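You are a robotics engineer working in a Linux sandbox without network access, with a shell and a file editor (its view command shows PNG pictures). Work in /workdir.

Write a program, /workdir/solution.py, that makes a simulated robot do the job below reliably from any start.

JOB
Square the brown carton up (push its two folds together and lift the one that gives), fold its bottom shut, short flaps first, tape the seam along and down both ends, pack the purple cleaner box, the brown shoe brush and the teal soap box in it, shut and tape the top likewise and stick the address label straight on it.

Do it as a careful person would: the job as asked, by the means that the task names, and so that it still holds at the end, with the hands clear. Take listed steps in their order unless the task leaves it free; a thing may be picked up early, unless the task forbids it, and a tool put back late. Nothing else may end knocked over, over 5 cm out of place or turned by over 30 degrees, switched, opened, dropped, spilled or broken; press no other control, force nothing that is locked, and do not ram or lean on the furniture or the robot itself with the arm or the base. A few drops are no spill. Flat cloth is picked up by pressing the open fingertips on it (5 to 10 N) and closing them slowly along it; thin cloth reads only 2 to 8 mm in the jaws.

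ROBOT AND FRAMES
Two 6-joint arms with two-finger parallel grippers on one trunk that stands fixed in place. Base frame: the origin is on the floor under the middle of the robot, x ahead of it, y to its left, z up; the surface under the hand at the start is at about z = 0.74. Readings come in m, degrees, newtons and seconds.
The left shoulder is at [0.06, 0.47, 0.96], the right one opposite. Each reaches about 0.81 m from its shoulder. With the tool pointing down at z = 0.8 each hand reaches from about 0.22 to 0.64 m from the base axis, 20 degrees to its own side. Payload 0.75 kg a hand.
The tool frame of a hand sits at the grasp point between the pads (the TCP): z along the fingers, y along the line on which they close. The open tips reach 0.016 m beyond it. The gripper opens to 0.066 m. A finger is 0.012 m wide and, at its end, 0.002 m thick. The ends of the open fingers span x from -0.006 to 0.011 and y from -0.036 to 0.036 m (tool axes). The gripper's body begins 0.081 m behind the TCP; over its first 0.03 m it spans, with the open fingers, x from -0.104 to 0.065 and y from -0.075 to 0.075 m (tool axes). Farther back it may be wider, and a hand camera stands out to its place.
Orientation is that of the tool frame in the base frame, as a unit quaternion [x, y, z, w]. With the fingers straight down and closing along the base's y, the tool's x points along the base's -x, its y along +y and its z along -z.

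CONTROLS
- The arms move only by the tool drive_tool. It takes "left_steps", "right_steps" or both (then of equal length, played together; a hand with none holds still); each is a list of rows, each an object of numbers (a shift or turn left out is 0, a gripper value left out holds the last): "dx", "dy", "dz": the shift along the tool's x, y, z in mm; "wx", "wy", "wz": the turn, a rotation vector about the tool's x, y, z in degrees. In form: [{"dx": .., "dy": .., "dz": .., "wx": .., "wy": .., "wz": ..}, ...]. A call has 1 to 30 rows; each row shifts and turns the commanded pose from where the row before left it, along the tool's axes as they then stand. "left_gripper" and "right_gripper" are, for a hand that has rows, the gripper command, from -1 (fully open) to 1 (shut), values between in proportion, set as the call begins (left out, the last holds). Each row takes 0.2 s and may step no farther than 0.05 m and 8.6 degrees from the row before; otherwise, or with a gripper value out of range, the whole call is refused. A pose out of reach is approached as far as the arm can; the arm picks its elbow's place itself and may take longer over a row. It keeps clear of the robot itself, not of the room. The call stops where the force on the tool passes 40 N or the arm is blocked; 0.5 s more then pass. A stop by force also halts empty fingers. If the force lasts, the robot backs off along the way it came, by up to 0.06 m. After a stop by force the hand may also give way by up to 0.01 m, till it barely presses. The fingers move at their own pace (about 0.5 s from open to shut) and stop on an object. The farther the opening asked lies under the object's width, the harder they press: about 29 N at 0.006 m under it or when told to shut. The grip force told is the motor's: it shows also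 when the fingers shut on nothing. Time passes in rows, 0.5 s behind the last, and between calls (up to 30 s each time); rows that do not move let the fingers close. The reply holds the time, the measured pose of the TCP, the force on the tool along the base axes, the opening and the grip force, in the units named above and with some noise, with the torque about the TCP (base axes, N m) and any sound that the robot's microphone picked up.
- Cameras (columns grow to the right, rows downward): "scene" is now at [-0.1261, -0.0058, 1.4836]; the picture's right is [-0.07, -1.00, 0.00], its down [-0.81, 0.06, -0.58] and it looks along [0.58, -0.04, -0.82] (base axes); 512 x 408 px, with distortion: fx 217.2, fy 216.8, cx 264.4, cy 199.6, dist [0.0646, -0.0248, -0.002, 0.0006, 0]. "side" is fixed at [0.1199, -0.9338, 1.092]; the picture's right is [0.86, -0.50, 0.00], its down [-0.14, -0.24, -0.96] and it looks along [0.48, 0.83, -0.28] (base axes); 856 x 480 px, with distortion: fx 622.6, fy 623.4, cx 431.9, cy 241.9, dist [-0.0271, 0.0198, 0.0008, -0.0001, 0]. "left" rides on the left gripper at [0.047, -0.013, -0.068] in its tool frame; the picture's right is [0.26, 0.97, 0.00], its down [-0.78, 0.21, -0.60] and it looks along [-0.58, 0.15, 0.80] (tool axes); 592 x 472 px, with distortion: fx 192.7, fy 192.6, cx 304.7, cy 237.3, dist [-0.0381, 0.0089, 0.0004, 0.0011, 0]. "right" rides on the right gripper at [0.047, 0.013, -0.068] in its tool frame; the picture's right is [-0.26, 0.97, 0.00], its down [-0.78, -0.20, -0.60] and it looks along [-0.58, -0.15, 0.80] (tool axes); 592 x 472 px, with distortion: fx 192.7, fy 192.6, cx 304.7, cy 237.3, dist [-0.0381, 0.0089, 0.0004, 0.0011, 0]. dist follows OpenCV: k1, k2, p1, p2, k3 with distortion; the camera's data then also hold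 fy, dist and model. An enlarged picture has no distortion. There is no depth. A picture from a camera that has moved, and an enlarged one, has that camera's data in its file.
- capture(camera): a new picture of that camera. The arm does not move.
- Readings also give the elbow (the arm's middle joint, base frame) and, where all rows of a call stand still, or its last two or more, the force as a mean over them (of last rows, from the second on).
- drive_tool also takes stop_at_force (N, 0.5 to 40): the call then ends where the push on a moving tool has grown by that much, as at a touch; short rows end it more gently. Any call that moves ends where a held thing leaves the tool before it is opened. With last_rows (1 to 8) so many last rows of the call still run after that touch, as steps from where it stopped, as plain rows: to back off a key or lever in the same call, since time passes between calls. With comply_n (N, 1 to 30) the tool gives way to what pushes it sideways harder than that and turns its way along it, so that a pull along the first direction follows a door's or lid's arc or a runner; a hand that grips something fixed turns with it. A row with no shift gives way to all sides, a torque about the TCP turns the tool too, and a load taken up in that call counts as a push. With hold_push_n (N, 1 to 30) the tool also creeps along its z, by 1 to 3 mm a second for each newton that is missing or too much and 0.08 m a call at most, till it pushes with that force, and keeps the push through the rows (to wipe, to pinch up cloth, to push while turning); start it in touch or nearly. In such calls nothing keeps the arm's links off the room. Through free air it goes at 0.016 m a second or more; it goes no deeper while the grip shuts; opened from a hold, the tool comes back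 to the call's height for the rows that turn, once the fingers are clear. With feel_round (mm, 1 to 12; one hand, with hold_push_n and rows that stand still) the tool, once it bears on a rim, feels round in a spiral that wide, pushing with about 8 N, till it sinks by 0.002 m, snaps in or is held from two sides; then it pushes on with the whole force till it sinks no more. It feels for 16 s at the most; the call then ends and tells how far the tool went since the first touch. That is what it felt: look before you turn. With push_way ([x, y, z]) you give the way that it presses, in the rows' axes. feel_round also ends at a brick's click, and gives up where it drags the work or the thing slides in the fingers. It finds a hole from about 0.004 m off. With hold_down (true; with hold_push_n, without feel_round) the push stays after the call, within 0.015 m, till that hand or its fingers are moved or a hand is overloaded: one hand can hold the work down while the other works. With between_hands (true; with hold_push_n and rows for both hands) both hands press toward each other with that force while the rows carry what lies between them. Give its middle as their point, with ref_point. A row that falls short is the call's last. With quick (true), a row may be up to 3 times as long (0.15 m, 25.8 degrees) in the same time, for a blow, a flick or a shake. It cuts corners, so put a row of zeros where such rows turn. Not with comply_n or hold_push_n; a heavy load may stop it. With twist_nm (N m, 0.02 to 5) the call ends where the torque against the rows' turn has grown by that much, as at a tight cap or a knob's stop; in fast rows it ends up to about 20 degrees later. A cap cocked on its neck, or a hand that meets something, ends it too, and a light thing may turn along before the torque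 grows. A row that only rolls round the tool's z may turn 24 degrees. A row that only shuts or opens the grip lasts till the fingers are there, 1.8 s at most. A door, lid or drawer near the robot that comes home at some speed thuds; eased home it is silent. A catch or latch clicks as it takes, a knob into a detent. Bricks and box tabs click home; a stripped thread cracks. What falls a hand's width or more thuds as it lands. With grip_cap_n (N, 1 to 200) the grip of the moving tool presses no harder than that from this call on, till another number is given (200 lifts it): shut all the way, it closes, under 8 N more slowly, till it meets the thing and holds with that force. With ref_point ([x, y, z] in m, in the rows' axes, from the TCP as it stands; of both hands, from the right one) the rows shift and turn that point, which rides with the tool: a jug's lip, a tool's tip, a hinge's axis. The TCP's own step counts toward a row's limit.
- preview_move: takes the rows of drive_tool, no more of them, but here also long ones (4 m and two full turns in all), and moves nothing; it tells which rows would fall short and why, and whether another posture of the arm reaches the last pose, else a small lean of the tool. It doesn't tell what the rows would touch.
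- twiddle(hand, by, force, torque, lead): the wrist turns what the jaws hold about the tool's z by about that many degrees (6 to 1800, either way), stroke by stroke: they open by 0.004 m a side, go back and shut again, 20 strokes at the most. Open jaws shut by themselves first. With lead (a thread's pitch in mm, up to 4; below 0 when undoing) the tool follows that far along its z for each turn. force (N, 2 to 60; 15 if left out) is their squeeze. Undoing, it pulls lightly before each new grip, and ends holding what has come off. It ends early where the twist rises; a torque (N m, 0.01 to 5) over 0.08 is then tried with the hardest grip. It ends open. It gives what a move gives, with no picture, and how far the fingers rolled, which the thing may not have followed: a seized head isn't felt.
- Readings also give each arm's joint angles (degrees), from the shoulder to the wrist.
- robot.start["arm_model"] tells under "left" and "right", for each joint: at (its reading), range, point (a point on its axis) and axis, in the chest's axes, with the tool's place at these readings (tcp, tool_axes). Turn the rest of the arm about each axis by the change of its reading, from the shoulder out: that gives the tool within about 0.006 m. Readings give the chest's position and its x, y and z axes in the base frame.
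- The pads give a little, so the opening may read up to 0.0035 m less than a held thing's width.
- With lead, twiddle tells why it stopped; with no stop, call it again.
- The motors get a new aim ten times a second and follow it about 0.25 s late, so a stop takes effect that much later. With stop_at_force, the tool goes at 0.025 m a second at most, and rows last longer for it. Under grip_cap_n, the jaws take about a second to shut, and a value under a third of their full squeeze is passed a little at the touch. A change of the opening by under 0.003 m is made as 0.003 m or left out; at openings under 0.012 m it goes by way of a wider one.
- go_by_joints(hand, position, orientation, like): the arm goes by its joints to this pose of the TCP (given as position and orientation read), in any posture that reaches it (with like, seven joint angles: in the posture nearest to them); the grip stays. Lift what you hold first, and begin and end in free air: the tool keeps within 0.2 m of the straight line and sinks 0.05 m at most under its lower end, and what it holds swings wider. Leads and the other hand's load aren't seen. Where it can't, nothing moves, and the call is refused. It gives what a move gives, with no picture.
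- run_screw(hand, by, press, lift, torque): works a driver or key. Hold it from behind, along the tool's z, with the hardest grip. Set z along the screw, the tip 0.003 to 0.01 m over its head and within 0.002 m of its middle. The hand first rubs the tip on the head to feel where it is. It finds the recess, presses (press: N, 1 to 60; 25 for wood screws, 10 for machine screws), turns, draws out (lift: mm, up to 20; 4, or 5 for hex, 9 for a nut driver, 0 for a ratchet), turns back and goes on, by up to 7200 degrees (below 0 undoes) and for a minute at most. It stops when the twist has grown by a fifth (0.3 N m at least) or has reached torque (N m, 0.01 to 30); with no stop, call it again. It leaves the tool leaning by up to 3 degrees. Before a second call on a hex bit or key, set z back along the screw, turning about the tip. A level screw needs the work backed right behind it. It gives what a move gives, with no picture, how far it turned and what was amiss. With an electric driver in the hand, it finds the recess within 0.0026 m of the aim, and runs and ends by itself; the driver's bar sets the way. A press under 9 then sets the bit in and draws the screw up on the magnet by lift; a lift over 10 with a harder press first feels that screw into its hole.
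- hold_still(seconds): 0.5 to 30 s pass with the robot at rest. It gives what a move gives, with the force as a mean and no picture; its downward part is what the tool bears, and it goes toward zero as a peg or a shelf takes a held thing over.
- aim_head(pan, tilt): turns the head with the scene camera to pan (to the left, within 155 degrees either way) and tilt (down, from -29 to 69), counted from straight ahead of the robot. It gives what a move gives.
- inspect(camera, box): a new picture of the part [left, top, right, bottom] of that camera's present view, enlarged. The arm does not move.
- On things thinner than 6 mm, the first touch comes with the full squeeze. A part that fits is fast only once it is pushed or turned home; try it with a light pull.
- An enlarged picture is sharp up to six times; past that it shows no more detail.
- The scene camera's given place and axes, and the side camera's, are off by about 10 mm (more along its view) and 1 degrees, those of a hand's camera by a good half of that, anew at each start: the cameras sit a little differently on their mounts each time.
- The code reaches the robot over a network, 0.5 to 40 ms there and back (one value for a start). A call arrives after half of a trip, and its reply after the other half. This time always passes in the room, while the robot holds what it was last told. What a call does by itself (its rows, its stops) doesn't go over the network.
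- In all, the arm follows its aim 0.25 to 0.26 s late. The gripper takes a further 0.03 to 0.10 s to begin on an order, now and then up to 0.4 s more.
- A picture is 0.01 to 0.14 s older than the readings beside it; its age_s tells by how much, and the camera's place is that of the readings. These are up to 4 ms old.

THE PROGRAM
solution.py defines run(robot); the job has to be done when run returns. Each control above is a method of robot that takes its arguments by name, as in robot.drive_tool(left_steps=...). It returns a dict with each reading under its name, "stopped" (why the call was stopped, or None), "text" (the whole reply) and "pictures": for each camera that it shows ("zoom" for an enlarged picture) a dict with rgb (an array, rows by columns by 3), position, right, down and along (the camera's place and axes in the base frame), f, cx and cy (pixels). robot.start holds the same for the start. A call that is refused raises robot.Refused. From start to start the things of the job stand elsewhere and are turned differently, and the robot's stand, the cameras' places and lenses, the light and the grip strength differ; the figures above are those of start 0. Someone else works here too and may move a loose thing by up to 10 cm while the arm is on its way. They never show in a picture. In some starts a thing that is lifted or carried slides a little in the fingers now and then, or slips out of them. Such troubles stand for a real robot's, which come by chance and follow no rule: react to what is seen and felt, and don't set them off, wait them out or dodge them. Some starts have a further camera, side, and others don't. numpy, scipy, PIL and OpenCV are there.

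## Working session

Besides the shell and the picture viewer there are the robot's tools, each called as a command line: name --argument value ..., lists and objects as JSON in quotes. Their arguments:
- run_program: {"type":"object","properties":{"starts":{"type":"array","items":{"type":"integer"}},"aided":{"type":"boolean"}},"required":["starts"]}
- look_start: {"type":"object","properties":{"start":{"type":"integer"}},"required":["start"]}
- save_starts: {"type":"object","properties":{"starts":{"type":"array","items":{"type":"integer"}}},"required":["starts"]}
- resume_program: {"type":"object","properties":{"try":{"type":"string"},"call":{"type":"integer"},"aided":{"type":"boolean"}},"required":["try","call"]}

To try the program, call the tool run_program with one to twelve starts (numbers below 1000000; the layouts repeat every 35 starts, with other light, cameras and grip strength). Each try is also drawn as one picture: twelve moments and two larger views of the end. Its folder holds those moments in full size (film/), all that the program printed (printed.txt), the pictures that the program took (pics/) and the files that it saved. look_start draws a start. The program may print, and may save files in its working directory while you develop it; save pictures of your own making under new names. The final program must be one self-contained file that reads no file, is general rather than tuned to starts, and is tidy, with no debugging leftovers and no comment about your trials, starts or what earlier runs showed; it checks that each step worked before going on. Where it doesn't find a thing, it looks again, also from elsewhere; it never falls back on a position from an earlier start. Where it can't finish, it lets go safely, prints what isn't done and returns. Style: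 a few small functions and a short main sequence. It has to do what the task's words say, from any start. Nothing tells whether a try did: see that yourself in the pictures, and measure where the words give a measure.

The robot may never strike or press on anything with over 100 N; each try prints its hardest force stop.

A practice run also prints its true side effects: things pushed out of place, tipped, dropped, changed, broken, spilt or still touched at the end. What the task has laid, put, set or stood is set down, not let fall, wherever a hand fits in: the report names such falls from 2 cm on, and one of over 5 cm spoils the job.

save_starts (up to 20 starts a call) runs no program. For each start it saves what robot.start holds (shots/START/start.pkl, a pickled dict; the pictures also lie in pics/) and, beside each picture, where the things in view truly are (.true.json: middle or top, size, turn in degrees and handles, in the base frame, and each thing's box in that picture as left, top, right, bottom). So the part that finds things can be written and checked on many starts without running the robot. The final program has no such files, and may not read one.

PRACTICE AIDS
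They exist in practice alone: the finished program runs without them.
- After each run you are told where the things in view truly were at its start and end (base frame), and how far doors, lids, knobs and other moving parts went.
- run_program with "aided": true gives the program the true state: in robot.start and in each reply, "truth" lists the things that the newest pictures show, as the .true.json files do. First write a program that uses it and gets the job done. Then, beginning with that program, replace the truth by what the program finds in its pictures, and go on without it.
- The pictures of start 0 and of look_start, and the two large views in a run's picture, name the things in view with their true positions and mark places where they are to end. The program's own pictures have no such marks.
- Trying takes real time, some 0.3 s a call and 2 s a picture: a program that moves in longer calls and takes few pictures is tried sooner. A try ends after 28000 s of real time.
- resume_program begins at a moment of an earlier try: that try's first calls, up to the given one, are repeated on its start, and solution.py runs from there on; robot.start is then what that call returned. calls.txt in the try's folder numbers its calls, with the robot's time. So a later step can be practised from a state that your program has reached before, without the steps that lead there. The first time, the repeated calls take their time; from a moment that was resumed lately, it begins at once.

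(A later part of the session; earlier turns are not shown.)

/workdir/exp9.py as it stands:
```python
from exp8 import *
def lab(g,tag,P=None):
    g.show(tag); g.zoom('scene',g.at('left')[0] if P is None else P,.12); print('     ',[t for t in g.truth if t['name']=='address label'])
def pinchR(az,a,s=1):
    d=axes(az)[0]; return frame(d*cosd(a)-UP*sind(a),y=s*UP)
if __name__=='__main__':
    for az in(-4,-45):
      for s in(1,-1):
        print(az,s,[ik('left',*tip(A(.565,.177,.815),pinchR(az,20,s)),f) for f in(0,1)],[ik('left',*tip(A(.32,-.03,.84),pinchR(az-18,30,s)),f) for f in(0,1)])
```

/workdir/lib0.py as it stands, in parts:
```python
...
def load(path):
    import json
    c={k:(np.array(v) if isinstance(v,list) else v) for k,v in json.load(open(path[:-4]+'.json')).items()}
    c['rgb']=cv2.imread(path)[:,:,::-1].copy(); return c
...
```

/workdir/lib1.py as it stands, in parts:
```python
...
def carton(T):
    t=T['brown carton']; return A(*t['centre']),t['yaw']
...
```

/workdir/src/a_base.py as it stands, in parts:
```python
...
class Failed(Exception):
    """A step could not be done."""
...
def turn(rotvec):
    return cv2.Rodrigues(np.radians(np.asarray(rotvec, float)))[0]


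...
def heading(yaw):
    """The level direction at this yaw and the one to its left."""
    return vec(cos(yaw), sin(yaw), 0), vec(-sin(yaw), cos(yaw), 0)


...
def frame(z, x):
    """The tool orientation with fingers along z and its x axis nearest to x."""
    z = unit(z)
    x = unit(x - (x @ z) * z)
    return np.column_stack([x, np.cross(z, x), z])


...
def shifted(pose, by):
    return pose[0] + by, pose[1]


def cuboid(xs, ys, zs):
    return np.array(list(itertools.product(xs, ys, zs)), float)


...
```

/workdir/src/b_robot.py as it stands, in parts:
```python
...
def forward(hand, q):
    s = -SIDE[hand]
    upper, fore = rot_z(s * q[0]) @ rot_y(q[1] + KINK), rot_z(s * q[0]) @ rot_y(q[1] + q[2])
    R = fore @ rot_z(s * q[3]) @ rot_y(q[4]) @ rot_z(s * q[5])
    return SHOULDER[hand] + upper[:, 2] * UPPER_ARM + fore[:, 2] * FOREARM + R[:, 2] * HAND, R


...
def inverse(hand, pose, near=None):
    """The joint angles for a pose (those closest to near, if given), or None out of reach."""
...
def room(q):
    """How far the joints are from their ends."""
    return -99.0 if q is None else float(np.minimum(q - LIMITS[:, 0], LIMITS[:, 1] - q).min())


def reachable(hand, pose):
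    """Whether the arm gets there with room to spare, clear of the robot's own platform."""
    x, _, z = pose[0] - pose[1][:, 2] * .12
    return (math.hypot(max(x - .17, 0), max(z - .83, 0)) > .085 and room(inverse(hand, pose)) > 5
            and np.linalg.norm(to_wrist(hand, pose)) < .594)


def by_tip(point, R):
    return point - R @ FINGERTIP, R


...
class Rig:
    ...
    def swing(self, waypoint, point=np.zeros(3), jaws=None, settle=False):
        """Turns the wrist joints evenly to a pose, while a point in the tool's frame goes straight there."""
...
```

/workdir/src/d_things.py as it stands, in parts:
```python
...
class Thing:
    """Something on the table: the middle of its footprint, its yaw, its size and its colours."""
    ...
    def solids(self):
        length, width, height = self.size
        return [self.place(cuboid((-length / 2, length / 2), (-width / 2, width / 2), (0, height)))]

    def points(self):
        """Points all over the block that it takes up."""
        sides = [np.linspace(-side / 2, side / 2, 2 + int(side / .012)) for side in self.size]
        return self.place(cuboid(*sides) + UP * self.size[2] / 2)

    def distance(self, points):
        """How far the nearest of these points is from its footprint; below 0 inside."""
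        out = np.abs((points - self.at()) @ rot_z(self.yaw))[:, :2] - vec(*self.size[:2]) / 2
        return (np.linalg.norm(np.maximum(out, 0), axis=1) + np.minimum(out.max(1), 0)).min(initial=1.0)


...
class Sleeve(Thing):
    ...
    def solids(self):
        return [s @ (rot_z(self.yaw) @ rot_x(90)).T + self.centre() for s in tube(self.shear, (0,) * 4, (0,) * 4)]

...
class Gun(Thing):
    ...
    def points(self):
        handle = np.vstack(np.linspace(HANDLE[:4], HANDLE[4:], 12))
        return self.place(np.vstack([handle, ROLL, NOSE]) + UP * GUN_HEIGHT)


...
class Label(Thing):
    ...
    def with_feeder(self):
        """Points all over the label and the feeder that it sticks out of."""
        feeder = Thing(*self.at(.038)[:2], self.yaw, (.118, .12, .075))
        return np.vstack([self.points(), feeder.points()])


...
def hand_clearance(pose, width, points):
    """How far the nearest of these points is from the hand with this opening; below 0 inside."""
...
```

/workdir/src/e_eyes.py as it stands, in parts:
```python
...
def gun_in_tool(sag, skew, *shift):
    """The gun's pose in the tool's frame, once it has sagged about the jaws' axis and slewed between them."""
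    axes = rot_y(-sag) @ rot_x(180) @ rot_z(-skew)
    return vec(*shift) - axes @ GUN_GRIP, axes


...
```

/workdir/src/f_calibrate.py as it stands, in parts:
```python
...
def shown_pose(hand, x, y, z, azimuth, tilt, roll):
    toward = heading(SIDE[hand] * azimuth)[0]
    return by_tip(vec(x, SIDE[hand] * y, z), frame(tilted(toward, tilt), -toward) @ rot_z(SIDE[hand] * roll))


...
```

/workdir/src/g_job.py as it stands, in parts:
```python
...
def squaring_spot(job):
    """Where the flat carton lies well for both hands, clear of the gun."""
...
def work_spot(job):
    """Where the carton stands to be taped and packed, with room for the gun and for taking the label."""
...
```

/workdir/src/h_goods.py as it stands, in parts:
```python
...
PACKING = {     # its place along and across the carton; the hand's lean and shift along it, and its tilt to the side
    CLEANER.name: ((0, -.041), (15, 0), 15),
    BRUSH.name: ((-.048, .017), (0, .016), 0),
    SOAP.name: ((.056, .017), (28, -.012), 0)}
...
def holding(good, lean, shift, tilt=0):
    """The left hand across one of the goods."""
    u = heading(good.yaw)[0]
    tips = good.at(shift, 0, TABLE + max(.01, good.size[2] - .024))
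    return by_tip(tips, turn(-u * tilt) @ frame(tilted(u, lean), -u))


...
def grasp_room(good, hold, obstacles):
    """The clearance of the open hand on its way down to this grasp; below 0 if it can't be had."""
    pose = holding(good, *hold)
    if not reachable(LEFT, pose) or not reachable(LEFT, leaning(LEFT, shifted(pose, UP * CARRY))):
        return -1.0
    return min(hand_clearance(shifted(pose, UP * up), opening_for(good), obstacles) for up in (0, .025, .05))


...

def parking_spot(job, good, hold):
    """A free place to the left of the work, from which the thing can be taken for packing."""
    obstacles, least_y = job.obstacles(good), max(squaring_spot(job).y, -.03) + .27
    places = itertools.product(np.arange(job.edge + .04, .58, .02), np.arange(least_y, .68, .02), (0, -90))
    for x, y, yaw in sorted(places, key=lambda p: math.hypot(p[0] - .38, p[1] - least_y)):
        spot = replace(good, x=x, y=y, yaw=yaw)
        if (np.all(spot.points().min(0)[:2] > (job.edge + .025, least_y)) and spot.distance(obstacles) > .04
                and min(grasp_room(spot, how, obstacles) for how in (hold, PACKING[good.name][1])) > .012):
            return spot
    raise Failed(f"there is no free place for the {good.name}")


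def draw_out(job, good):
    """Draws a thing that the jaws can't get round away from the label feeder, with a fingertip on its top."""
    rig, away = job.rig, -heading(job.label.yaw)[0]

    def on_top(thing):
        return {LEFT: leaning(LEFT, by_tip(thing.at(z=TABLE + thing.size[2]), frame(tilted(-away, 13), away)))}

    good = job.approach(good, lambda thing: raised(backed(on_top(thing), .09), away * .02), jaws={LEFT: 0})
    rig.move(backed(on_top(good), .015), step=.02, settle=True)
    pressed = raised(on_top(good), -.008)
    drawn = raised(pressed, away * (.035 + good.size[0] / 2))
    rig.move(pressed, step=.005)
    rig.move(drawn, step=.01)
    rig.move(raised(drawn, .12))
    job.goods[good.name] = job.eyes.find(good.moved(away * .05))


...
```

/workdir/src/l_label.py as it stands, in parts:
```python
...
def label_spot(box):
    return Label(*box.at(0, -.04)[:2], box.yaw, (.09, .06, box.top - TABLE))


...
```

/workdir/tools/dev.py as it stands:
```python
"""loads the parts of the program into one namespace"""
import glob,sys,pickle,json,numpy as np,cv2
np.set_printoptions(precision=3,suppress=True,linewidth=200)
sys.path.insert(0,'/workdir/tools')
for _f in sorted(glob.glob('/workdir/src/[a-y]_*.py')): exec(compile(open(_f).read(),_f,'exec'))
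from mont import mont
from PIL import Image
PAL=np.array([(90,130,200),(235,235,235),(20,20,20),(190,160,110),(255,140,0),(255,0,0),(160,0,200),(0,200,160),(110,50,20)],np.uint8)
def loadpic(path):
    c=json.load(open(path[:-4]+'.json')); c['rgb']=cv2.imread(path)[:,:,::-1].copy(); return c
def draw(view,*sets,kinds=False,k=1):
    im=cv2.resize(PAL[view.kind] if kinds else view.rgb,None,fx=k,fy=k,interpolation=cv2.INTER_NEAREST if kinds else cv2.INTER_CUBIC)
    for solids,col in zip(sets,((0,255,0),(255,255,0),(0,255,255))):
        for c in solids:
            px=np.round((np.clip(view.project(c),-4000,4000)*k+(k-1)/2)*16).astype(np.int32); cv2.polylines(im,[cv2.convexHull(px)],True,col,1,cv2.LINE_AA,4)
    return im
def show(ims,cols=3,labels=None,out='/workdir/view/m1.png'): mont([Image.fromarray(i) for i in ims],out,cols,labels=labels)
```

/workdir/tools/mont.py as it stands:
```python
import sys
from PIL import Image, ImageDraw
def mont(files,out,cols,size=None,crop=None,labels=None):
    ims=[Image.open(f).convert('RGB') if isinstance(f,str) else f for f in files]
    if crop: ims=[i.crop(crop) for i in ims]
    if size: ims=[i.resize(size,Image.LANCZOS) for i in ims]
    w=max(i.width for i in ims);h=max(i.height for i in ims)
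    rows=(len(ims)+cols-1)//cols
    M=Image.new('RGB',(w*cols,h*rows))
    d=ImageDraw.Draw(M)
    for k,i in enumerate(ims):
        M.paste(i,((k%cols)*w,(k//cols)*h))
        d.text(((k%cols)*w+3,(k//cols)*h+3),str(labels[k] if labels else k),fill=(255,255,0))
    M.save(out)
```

```bash
cd /workdir
cd tools && cat > mock.py <<'E'
from dev import *
import dev,inspect,collections
L=pickle.load(open('layouts.pkl','rb'))
def layout(s):
    o={k:(getattr(dev,v[0])(**v[1]) if isinstance(v,tuple) else v) for k,v in L[s].items()}
    if o['label'].x-.045-o['edge']<.235 or s in(5,7): o['edge']-=.05
    if s==5: o['gun']=Gun(.424,-.369,-7)
    if o['y0']<0 or s==21: o['y0']=min(.3,max(.1,o['gun'].y+.68))
    return o
def surf(solids):
    out=[]
    for c in solids:
        o,a,b,d=c[0],c[4]-c[0],c[2]-c[0],c[1]-c[0]
        g=cuboid(*[np.linspace(0,1,2+int(np.linalg.norm(e)/.012)) for e in(a,b,d)]); out.append(o+g@np.array([a,b,d]))
    return np.vstack(out)
def handpts(w): return np.vstack([cuboid((-.004,.009),(-w/2-.002,w/2+.002),(.016,)),cuboid((-.024,.028),(-w/2-.025,w/2+.025),(-.039,)),cuboid((-.03,0,.03),np.linspace(-.075,.075,5),(-.081,-.11)),cuboid((-.11,-.07,.062),(-.025,.025),(-.072,-.145)),cuboid((-.025,.025),(-.025,.025),(-.17,-.2,-.23))])
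GUNP=np.vstack([np.vstack(np.linspace(HANDLE[:4],HANDLE[4:],8)),ROLL[::2],NOSE[::4],cuboid((.128,),(-.023,),(-.025,.025))])
class MRig(Rig):
    def __init__(s,o):
        s.o=o; s.heard=[]; s.t=0; s.w={LEFT:OPEN,RIGHT:OPEN}; s.log=[]; s.gun=None
        s.arms={h:Arm(h,{f'{h}_joint angles':np.insert(inverse(h,REST[h]),2,0)}) for h in SIDE}
    def joints(s,h): return s.arms[h].joints
    def width(s,h): return s.w[h]
    def wait(s,t): s.t+=t
    def grip(s,w):
        s.t+=1.1; s.w.update(w)
        if RIGHT in w and w[RIGHT]>0: s.gun=None
    def take(s,hands,a,b):
        s.grip({h:(a+b)/2+.004*(b>.02) for h in hands})
        if a==.016: s.gun=gun_in_tool(SAG,0,.004,0,.006)
    def jump(s,h,p): s.arms[h].joints=inverse(h,p); s.t+=3
    def follow(s,paths,jaws,settle):
        s.w.update(jaws or {}); n=max(map(len,paths.values())); s.t+=.2*n+.5+.7*settle; s.heard.append('rip'); job=s.job
        fr=[f for f in inspect.stack(0)[1:9]]; kind=fr[0].function; where=[f'{f.function}:{f.lineno}' for f in fr[1:] if f.function not in('approach','roll','swing','attempt','<module>','go')][:1]
        o=s.o; P={}
        if job.carton: P['carton']=surf(job.carton.solids())
        P['feeder']=o['label'].with_feeder(); P['leaflet']=cuboid((0,),np.arange(-.45,.05,.02)+o['y0']-.2,np.arange(0,.27,.02)); P['leaflet']=P['leaflet']+vec(o['edge']+.44,0,TABLE)+np.outer(P['leaflet'][:,2],(.3,0,0))
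        if s.gun is None and job.gun: P['gun']=job.gun.points()
        if job.clutter is not None: P['clutter']=job.clutter
        if job.goods: P['goods']=np.vstack([g.points() for g in job.goods.values()])
        m=collections.defaultdict(lambda:9)
        for i in range(1,n):
            pose={h:forward(h,paths[h][i] if h in paths else s.arms[h].joints) for h in SIDE}; hp={h:handpts(s.w[h])@pose[h][1].T+pose[h][0] for h in SIDE}
            if s.gun: G=(GUNP@s.gun[1].T+s.gun[0])@pose[RIGHT][1].T+pose[RIGHT][0]
            for h in paths:
                for k,p in P.items(): m[k+h[0]]=min(m[k+h[0]],hand_clearance(pose[h],s.w[h],p))
                on=hp[h][hp[h][:,0]>o['edge']]
                if len(on): m['table'+h[0]]=min(m['table'+h[0]],on[:,2].min()-TABLE)
                x,_,z=pose[h][0]-pose[h][1][:,2]*.12; m['platform'+h[0]]=min(m['platform'+h[0]],math.hypot(max(x-.17,0),max(z-.83,0))-.075)
                m['limit'+h[0]]=min(m['limit'+h[0]],room(paths[h][i])/1000+.001)
                m['step'+h[0]]=min(m['step'+h[0]],.03-np.abs(paths[h][i]-paths[h][i-1]).max()/1000)
                if h==RIGHT and s.gun:
                    for k,p in P.items(): m[k+'G']=min(m[k+'G'],np.sqrt(((G[:,None]-p[None,::2])**2).sum(2).min())-.007)
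            m['hands']=min(m['hands'],min(hand_clearance(pose[LEFT],s.w[LEFT],hp[RIGHT]),hand_clearance(pose[RIGHT],s.w[RIGHT],hp[LEFT]))-.012)
            if s.gun: m['gunleft']=min(m['gunleft'],hand_clearance(pose[LEFT],s.w[LEFT],G))
        for h,p in paths.items(): s.arms[h].joints=p[-1]
        s.log.append((where[0],kind,n,dict(m),{h:p[-1] for h,p in paths.items()},s.t))
class MEyes:
    def find(s,g,reach=.3): return g
class MRobot:
    class Refused(Exception): pass
SAG=30
dev.see_gun=lambda job:(job.rig.gun[0]+job.rig.gun[1]@ROLLER,job.rig.gun[1])
dev.bare_places=lambda job:[]
def att(job,step,*a): return step(job,*a)
dev.attempt=att
def go(s):
    o=layout(s); job=Job.__new__(Job); job.robot=MRobot; job.rig=MRig(o); job.rig.job=job; job.eyes=MEyes(); job.put_back=None
    job.carton=job.gun=job.clutter=None; job.goods={}
    for p in SHOWN: job.rig.swing({h:shown_pose(h,*p) for h in SIDE})
    job.rig.swing(REST)
    job.edge=o['edge']; job.label=o['label']; job.gun=o['gun']; job.carton=o['card']; job.goods={g.name:o[g.name] for g in(CLEANER,BRUSH,SOAP)}
    job.clutter=np.vstack([cuboid(np.arange(.07,.33,.01)+job.edge,np.arange(.1,.36,.01)+o['y0'],(TABLE+.04,)),cuboid(np.arange(.2,.42,.01)+job.edge,np.arange(.55,.75,.01)+o['y0'],(TABLE+.04,))])
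    job.err=None; job.times=[]
    for name,step,*a in STEPS[1:]:
        try: step(job,*a)
        except Failed as e:
            import traceback; job.err=f"{name}: {e} @ "+' '.join(f'{f.name}:{f.lineno}' for f in traceback.extract_tb(e.__traceback__)[1:-1]); break
        job.times.append(round(job.rig.t))
        if step is clear_table: job.parked={k[:4]:(round(g.x,2),round(g.y,2),g.yaw) for k,g in job.goods.items()}
    return job
if __name__=='__main__':
    S=eval(sys.argv[1]) if len(sys.argv)>1 else range(35); flags=collections.defaultdict(list)
    if len(sys.argv)>3: SAG=float(sys.argv[3])
    for s in S:
        job=go(s); print(s,job.edge,'sq %.2f work %.2f'%(squaring_spot(job).y,work_spot(job).y),job.err or job.times[-1],'drawn' if any('draw_out' in l[0] for l in job.rig.log) else '')
        for where,kind,n,m,q,t in job.rig.log:
            if len(sys.argv)>2 and sys.argv[2] in where: print('   ',where,kind,n,*[np.round(x).astype(int) for x in q.values()],{k:round(v*1000) for k,v in m.items() if v<.012})
            for k,v in m.items():
                if v<.004 and not(k.startswith('carton') and kind=='move'): flags[where,kind,k].append((s,round(v*1000)))
    if len(S)==1: print(job.times,job.parked)
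    for k,v in flags.items(): print(*k,len(v),sorted(v,key=lambda x:x[1])[:3])
E
time python mock.py "[5]"
```

```text
Traceback (most recent call last):
  File "/workdir/tools/mock.py", line 86, in <module>
    job=go(s); print(s,job.edge,'sq %.2f work %.2f'%(squaring_spot(job).y,work_spot(job).y),job.err or job.times[-1],'drawn' if any('draw_out' in l[0] for l in job.rig.log) else '')
  File "/workdir/tools/mock.py", line 70, in go
    for p in SHOWN: job.rig.swing({h:shown_pose(h,*p) for h in SIDE})
                    ~~~~~~~~~~~~~^^^^^^^^^^^^^^^^^^^^^^^^^^^^^^^^^^^^
  File "/workdir/src/b_robot.py", line 192, in swing
    self.follow({hand: straightened(hand, np.linspace(self.arms[hand].joints, q, rows + 1), point)
    ~~~~~~~~~~~^^^^^^^^^^^^^^^^^^^^^^^^^^^^^^^^^^^^^^^^^^^^^^^^^^^^^^^^^^^^^^^^^^^^^^^^^^^^^^^^^^^
  File "/workdir/tools/mock.py", line 57, in follow
    s.log.append((where[0],kind,n,dict(m),{h:p[-1] for h,p in paths.items()},s.t))
                  ~~~~~^^^
IndexError: list index out of range

real	0m0.617s
user	0m0.674s
sys	0m0.063s
```

```bash
cd /workdir/tools && sed -i "s/'<module>','go')\]\[:1\]/'<module>','att')][:1]/" mock.py && time python mock.py "[5]"
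```

```text
5 0.23000000000000004 sq 0.03 work -0.03 clear the work place: there is no free place for the cleaner box @ clear_table:122 att:65 park:112 Traceback (most recent call last):
  File "/workdir/tools/mock.py", line 91, in <module>
    if len(S)==1: print(job.times,job.parked)
                                  ^^^^^^^^^^
AttributeError: 'Job' object has no attribute 'parked'

real	0m0.978s
user	0m1.113s
sys	0m0.056s
```

```bash
cd /workdir/tools && python - <<'E'
from dev import *
for x,y,yaw in((.38,.33,0),(.38,.33,-90),(.33,.35,0),(.5,.33,0)):
  for lean in (0,15,28):
    p=holding(replace(CLEANER,x=x,y=y,yaw=yaw),lean,0); print(x,y,yaw,lean,inverse(LEFT,p),reachable(LEFT,p),inverse(LEFT,shifted(p,UP*.15)))
E
```

```text
0.38 0.33 0 0 [ 23.434  22.854 120.099  -0.     37.047  23.434] True [ 23.434   4.35  111.479  -0.     64.172  23.434]
0.38 0.33 0 15 [ 27.671  18.207 131.512 -22.574  18.246  48.407] True [ 27.671  -3.807 122.916  -9.319  47.921  33.138]
0.38 0.33 0 28 [ 32.325  17.739 139.969 -97.295  14.66  126.731] True [ 32.325  -9.02  132.514 -25.882  35.106  50.842]
0.38 0.33 -90 0 [ 24.079  22.67  120.456  -0.     36.873 -65.921] True [ 24.079   4.086 111.821  -0.     64.092 -65.921]
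0.38 0.33 -90 15 [ 15.208  21.559 124.825  27.576  32.65  -98.018] True [ 15.208   1.425 116.628  16.93   59.057 -83.176]
0.38 0.33 -90 28 [   7.344   23.627  126.825   50.544   37.088 -125.8  ] True [   7.344    1.593  120.228   32.942   58.899 -100.2  ]
0.33 0.35 0 0 [ 23.728  16.612 132.171  -0.     31.217  23.728] True [ 23.728  -5.018 122.862  -0.     62.156  23.728]
0.33 0.35 0 15 [ 28.943  12.493 142.874 -32.485  13.486  59.874] True [ 28.943 -13.611 133.218  -9.763  47.613  34.726]
0.33 0.35 0 28 [  35.021   13.224  150.791 -115.142   17.315  147.926] True [ 35.021 -19.264 142.118 -26.809  36.681  53.807]
0.5 0.33 0 0 [17.538 37.635 91.01  -0.    51.354 17.538] True [17.538 24.16  82.393 -0.    73.447 17.538]
0.5 0.33 0 15 [ 19.888  31.159 105.624 -10.309  29.473  28.259] True [19.888 15.045 97.899 -6.323 53.082 23.069]
0.5 0.33 0 28 [ 22.307  28.572 116.176 -48.998  13.658  68.095] True [ 22.307   9.278 109.941 -17.693  35.896  34.402]
```

```bash
cd /workdir && python - <<'E'
p='src/h_goods.py'; s=open(p).read()
a=s.index("def parking_spot"); b=s.index("def draw_out")
s=s[:a]+'''def parking_spot(job, good, hold):
    """A free place to the left of the work, from which the thing can be taken for packing."""
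    obstacles = job.obstacles(good)
    left_hand = Thing(*squaring_spot(job).at(-.19)[:2], 0, (.12, .17, 0))
    places = itertools.product(np.arange(job.edge + .05, .58, .02), np.arange(.26, .76, .01), (0, -90, 90))
    for x, y, yaw in sorted(places, key=lambda p: math.hypot(p[0] - .4, p[1] - .25) + abs(p[2] + 45) / 3000):
        spot = replace(good, x=x, y=y, yaw=yaw)
        points = spot.points()
        if (np.all(points.min(0)[:2] > (job.edge + .025, .24)) and left_hand.distance(points) > 0
                and spot.distance(obstacles) > .03
                and min(grasp_room(spot, how, obstacles) for how in (hold, PACKING[good.name][1])) > .008):
            return spot
    raise Failed(f"there is no free place for the {good.name}")


'''+s[b:]
open(p,'w').write(s)
p='src/b_robot.py'; s=open(p).read()
s=s.replace('''    x, _, z = pose[0] - pose[1][:, 2] * .12
    return (math.hypot(max(x - .17, 0), max(z - .83, 0)) > .085 and room(inverse(hand, pose)) > 5
''','''    (x, _, z), q = pose[0] - pose[1][:, 2] * .12, inverse(hand, pose)
    return (math.hypot(max(x - .17, 0), max(z - .83, 0)) > .085 and room(q) > 5 and q[4] > 15
''')
open(p,'w').write(s)
E
cd tools; sed -i 's/job.err=None; job.times=\[\]/job.err=None; job.times=[]; job.parked=None/' mock.py; time python mock.py "[5]"
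```

```text
5 0.23000000000000004 sq 0.03 work -0.03 581 
[105, 153, 173, 193, 208, 303, 325, 348, 369, 392, 417, 433, 540, 581] {'clea': (np.float64(0.4), np.float64(0.33), 0), 'shoe': (np.float64(0.52), np.float64(0.3), -90), 'soap': (np.float64(0.32), np.float64(0.69), 0)}
go:70 swing hands 1 [(5, -9)]
take_good:59 move goodsl 6 [(5, -14), (5, -14), (5, -12)]
take_good:62 move goodsl 6 [(5, -4), (5, -4), (5, -3)]
slide_flat:23 move tabler 1 [(5, -9)]
slide_flat:24 move tabler 1 [(5, -9)]
feel_table:56 move tablel 1 [(5, -8)]
feel_table:56 move tabler 1 [(5, -8)]
square_up:69 move tablel 1 [(5, -6)]
square_up:69 move tabler 1 [(5, 2)]
square_up:70 move tablel 1 [(5, -6)]
square_up:70 move tabler 1 [(5, 1)]
square_up:74 move goodsl 1 [(5, -8)]
square_up:74 move tablel 1 [(5, -6)]
take_gun:23 move gunr 2 [(5, -19), (5, -19)]
near_end:85 swing cartonG 2 [(5, 0), (5, 1)]
lay_gun_down:36 move stepr 2 [(5, 1), (5, 1)]
lay_gun_down:39 move gunr 2 [(5, -6), (5, -6)]
shut_top:179 swing hands 1 [(5, -11)]
shut_top:183 move hands 1 [(5, -25)]
shut_top:184 move hands 1 [(5, -8)]
take_label:21 move feederl 1 [(5, -8)]
take_label:23 move feederl 1 [(5, -1)]
stick_label:50 move stepl 1 [(5, -3)]
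real	0m6.207s
user	0m6.345s
sys	0m0.044s
```

```bash
cd /workdir/tools; python - <<'E'
from mock import *
job=go(5); seen=set()
for where,kind,n,m,q,t in job.rig.log:
    if any(k in where for k in('gun','tack','_end','seam','tear','tape','label','go:')) and (t<310 or t>540): print('%4d'%t,where,kind,n,*[np.round(x).astype(int) for x in q.values()],{k:round(v*1000) for k,v in m.items() if v<.012})
E
```

```text
   2 go:70 swing 12 [53  4 86 15 90 48] [53  4 86 15 90 48] {}
   4 go:70 swing 6 [48 21 94 27 69 32] [48 21 94 27 69 32] {}
   6 go:70 swing 6 [30 22 90 15 74 35] [30 22 90 15 74 35] {}
  11 go:70 swing 25 [  37   40   60   15  100 -128] [  37   40   60   15  100 -128] {}
  14 go:70 swing 10 [  15   40   90   59  109 -138] [  15   40   90   59  109 -138] {}
  23 go:70 swing 45 [ 40   8 125  91  32 169] [ 40   8 125  91  32 169] {'limitl': 7, 'limitr': 7}
  26 go:70 swing 12 [ 22   4 145 101  84  92] [ 22   4 145 101  84  92] {}
  34 go:70 swing 36 [  76   16  140 -142   70   44] [  76   16  140 -142   70   44] {'stepl': 9, 'stepr': 9, 'hands': -9}
  38 go:70 swing 16 [  85  -17  142 -105   45  -55] [  85  -17  142 -105   45  -55] {}
  42 go:71 swing 21 [ -8 -26 117   0  89  -8] [-20 -24 115   0  88 -20] {}
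 234 take_gun:21 swing 31 [  16    0  118    0   62 -157] {}
 236 take_gun:22 move 4 [  16   14  126    0   40 -157] {'gunr': 4}
 238 take_gun:23 move 4 [  16   21  126    0   33 -157] {'gunr': -19, 'tabler': 11}
 242 take_gun:27 move 11 [  13    4   99    0   77 -160] {}
 246 tack:66 swing 19 [ 38   5  69  34  55 -38] {}
 248 tack:68 move 4 [ 38   3  83  40  46 -47] {}
 252 tack:69 move 19 [ 46   3  99  46  29 -55] {'cartonG': -5, 'gunleft': 9}
 254 tack:70 move 8 [ 46   6  64  26  56 -28] {'cartonG': -5}
 258 far_end:75 move 11 [ 24  26  71  58  52 -66] {}
 261 far_end:76 move 14 [ 30  17  80  56  48 -62] {'cartonG': -3}
 264 far_end:77 move 14 [ 33  12  79  47  45 -58] {'cartonG': -3}
 271 seam:81 move 31 [ 61  -2 104  24  20 -27] {'cartonG': -3, 'gunleft': 9}
 272 near_end:84 move 4 [ 61  -3 101  20  23 -23] {'cartonG': -3}
 277 near_end:85 swing 18 [106  19  99 -92  63  45] {'cartonG': 1}
 279 near_end:86 move 8 [110  26  96 -92  66  50] {'cartonG': 9}
 281 near_end:87 move 7 [106  24 102 -97  64  53] {'cartonG': -3}
 282 near_end:88 move 6 [111  29  93 -92  68  48] {'cartonG': -3}
 284 tear_off:91 swing 7 [101   6  85 -58  51  36] {}
 286 tear_off:92 move 5 [ 94   4  69 -38  56  19] {}
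 289 tape:120 swing 13 [ 29 -21  92  40  62 -44] {}
 290 tape:126 move 5 [35 22 80 39 71  5] {'cartonl': -4}
 295 lay_gun_down:34 swing 19 [  26  -15  138  -29   35 -126] {}
 297 lay_gun_down:36 move 5 [ 26   9 146 -95  16 -55] {'stepr': 1}
 299 lay_gun_down:37 move 8 [  26   18  146 -121   19  -28] {'tabler': 10}
 302 lay_gun_down:39 move 8 [  33  -25  140  -27   45 -124] {'gunr': -6, 'stepr': 6}
 543 take_label:17 swing 15 [ 19  17 125 139  39 -49] {}
 545 take_label:20 move 4 [ 20  36 119 149  49 -61] {}
 547 take_label:21 move 6 [ 23  41 111 150  46 -60] {'feederl': -8}
 551 take_label:23 move 13 [ 27  23 128 155  44 -62] {'feederl': -1}
 552 take_label:24 move 3 [ 27   9 129 148  32 -53] {}
 558 stick_label:47 swing 28 [61 20 99 49  8 69] [ 44   6 101  12  54  59] {}
 560 stick_label:50 move 3 [ 61  25 101 109   6   9] {'stepl': -3}
 564 stick_label:51 move 15 [ 63  31 107 164  15 -45] {'cartonl': 4}
 566 stick_label:52 move 5 [ 49  22 101  13  37  59] {}
 568 stick_label:53 move 7 [ 49  25 102  15  33  58] {'cartonr': -7, 'hands': 9}
 571 stick_label:55 move 6 [ 63  23 115 163  15 -45] {'cartonl': 8, 'hands': 10}
 573 stick_label:56 move 7 [ 35  -7 138  94  27   8] {}
 574 stick_label:58 move 5 [ 53  21 104  11  35  64] {'cartonr': 2}
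 576 stick_label:59 move 5 [ 53  24 105  13  31  63] {'cartonr': -6}
 577 stick_label:58 move 5 [ 57  20 106   9  33  70] {'cartonr': 2}
 579 stick_label:59 move 5 [ 57  23 107  10  29  69] {'cartonr': -7}
 580 stick_label:60 move 7 [54 -3 98  7 63 72] {}
```

```bash
cd /workdir/tools; python - <<'E'
from dev import *
def lp(label,diag,dip,z):
    along, across = heading(label.yaw)
    R = turn(across * dip) @ frame(heading(label.yaw - diag)[0], heading(label.yaw - 90-diag)[0])
    return by_tip(label.at(-PINCHED, 0, z), R)
for X0,y in((.23,-.03),(.23,-.09),(.28,-.03),(.28,-.07),(.33,-.03)):
  sp=label_spot(Box(X0+.118,y,-20,legs=False))
  for diag,dip in((38,45),(38,55),(25,45),(25,55),(15,45),(0,45)):
    print(X0,y,diag,dip,*[np.round(inverse(LEFT,shifted(lp(sp,diag,dip,.846+h),heading(-20)[0]*f))[3:]).astype(int) for h,f in((.065,.035),(0,.011))],end=' | ')
  print()
from mock import layout
print('least c.y for label pinch by diag')
for s in range(35):
    o=layout(s); r=[]
    for diag in(0,15,25,38):
        for y in np.arange(-.03,-.2,-.01):
            if hand_clearance(lp(o['label'],diag,24,.815),.024,Box(o['edge']+.118,y,-20,legs=False).points())>.01: break
        r.append(round(y*100))
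    if r[0]<-3: print(s,round(o['edge'],2),r,end=' | ')
E
```

```text
0.23 -0.03 38 45 [109   6   9] [164  15 -45] | 0.23 -0.03 38 55 [49 15 73] [102  10  20] | 0.23 -0.03 25 45 [-48  13 169] [-101   12 -136] | 0.23 -0.03 25 55 [ -9  22 133] [-25  11 151] | 0.23 -0.03 15 45 [-49  28 171] [ -70   24 -164] | 0.23 -0.03 0 45 [-49  51 171] [ -57   45 -176] | 
0.23 -0.09 38 45 [34  5 86] [169   7 -49] | 0.23 -0.09 38 55 [28 18 97] [56  9 69] | 0.23 -0.09 25 45 [-37  20 158] [ -67   15 -169] | 0.23 -0.09 25 55 [-11  30 136] [-20  19 148] | 0.23 -0.09 15 45 [-42  35 163] [ -56   30 -179] | 0.23 -0.09 0 45 [-43  59 163] [-49  53 174] | 
0.28 -0.03 38 45 [82 11 33] [138  14 -24] | 0.28 -0.03 38 55 [48 21 72] [82 14 38] | 0.28 -0.03 25 45 [-27  13 144] [ -92    7 -149] | 0.28 -0.03 25 55 [  1  25 120] [ -4  13 126] | 0.28 -0.03 15 45 [-42  26 160] [ -64   21 -174] | 0.28 -0.03 0 45 [-46  48 164] [-55  43 178] | 
0.28 -0.07 38 45 [55 10 61] [130   9 -13] | 0.28 -0.07 38 55 [37 22 85] [62 14 60] | 0.28 -0.07 25 45 [-25  18 143] [ -60   10 -180] | 0.28 -0.07 25 55 [ -3  30 125] [ -8  18 131] | 0.28 -0.07 15 45 [-37  32 156] [-54  25 175] | 0.28 -0.07 0 45 [-42  55 159] [-50  48 171] | 
0.33 -0.03 38 45 [67 16 45] [112  14  -1] | 0.33 -0.03 38 55 [45 27 73] [68 19 49] | 0.33 -0.03 25 45 [ -7  15 121] [-45   4 161] | 0.33 -0.03 25 55 [  7  29 111] [  8  17 110] | 0.33 -0.03 15 45 [-32  26 147] [-53  19 171] | 0.33 -0.03 0 45 [-42  48 156] [-52  41 170] | 
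least c.y for label pinch by diag
0 0.23 [-12, -8, -6, -4] | 3 0.23 [-13, -10, -8, -5] | 4 0.23 [-5, -3, -3, -3] | 6 0.33 [-8, -4, -3, -3] | 9 0.23 [-15, -12, -10, -8] | 10 0.23 [-8, -4, -3, -3] | 13 0.23 [-12, -9, -7, -5] | 14 0.23 [-12, -9, -7, -4] | 16 0.23 [-13, -9, -7, -5] | 19 0.23 [-13, -9, -7, -5] | 20 0.23 [-14, -11, -9, -7] | 22 0.23 [-14, -11, -9, -7] | 25 0.23 [-8, -4, -3, -3] | 28 0.28 [-13, -9, -7, -5] | 29 0.28 [-13, -10, -8, -6] | 30 0.23 [-13, -9, -7, -5] | 31 0.28 [-6, -3, -3, -3] | 32 0.28 [-5, -3, -3, -3] | 33 0.23 [-8, -4, -3, -3] | 34 0.23 [-17, -14, -12, -9] | 
```

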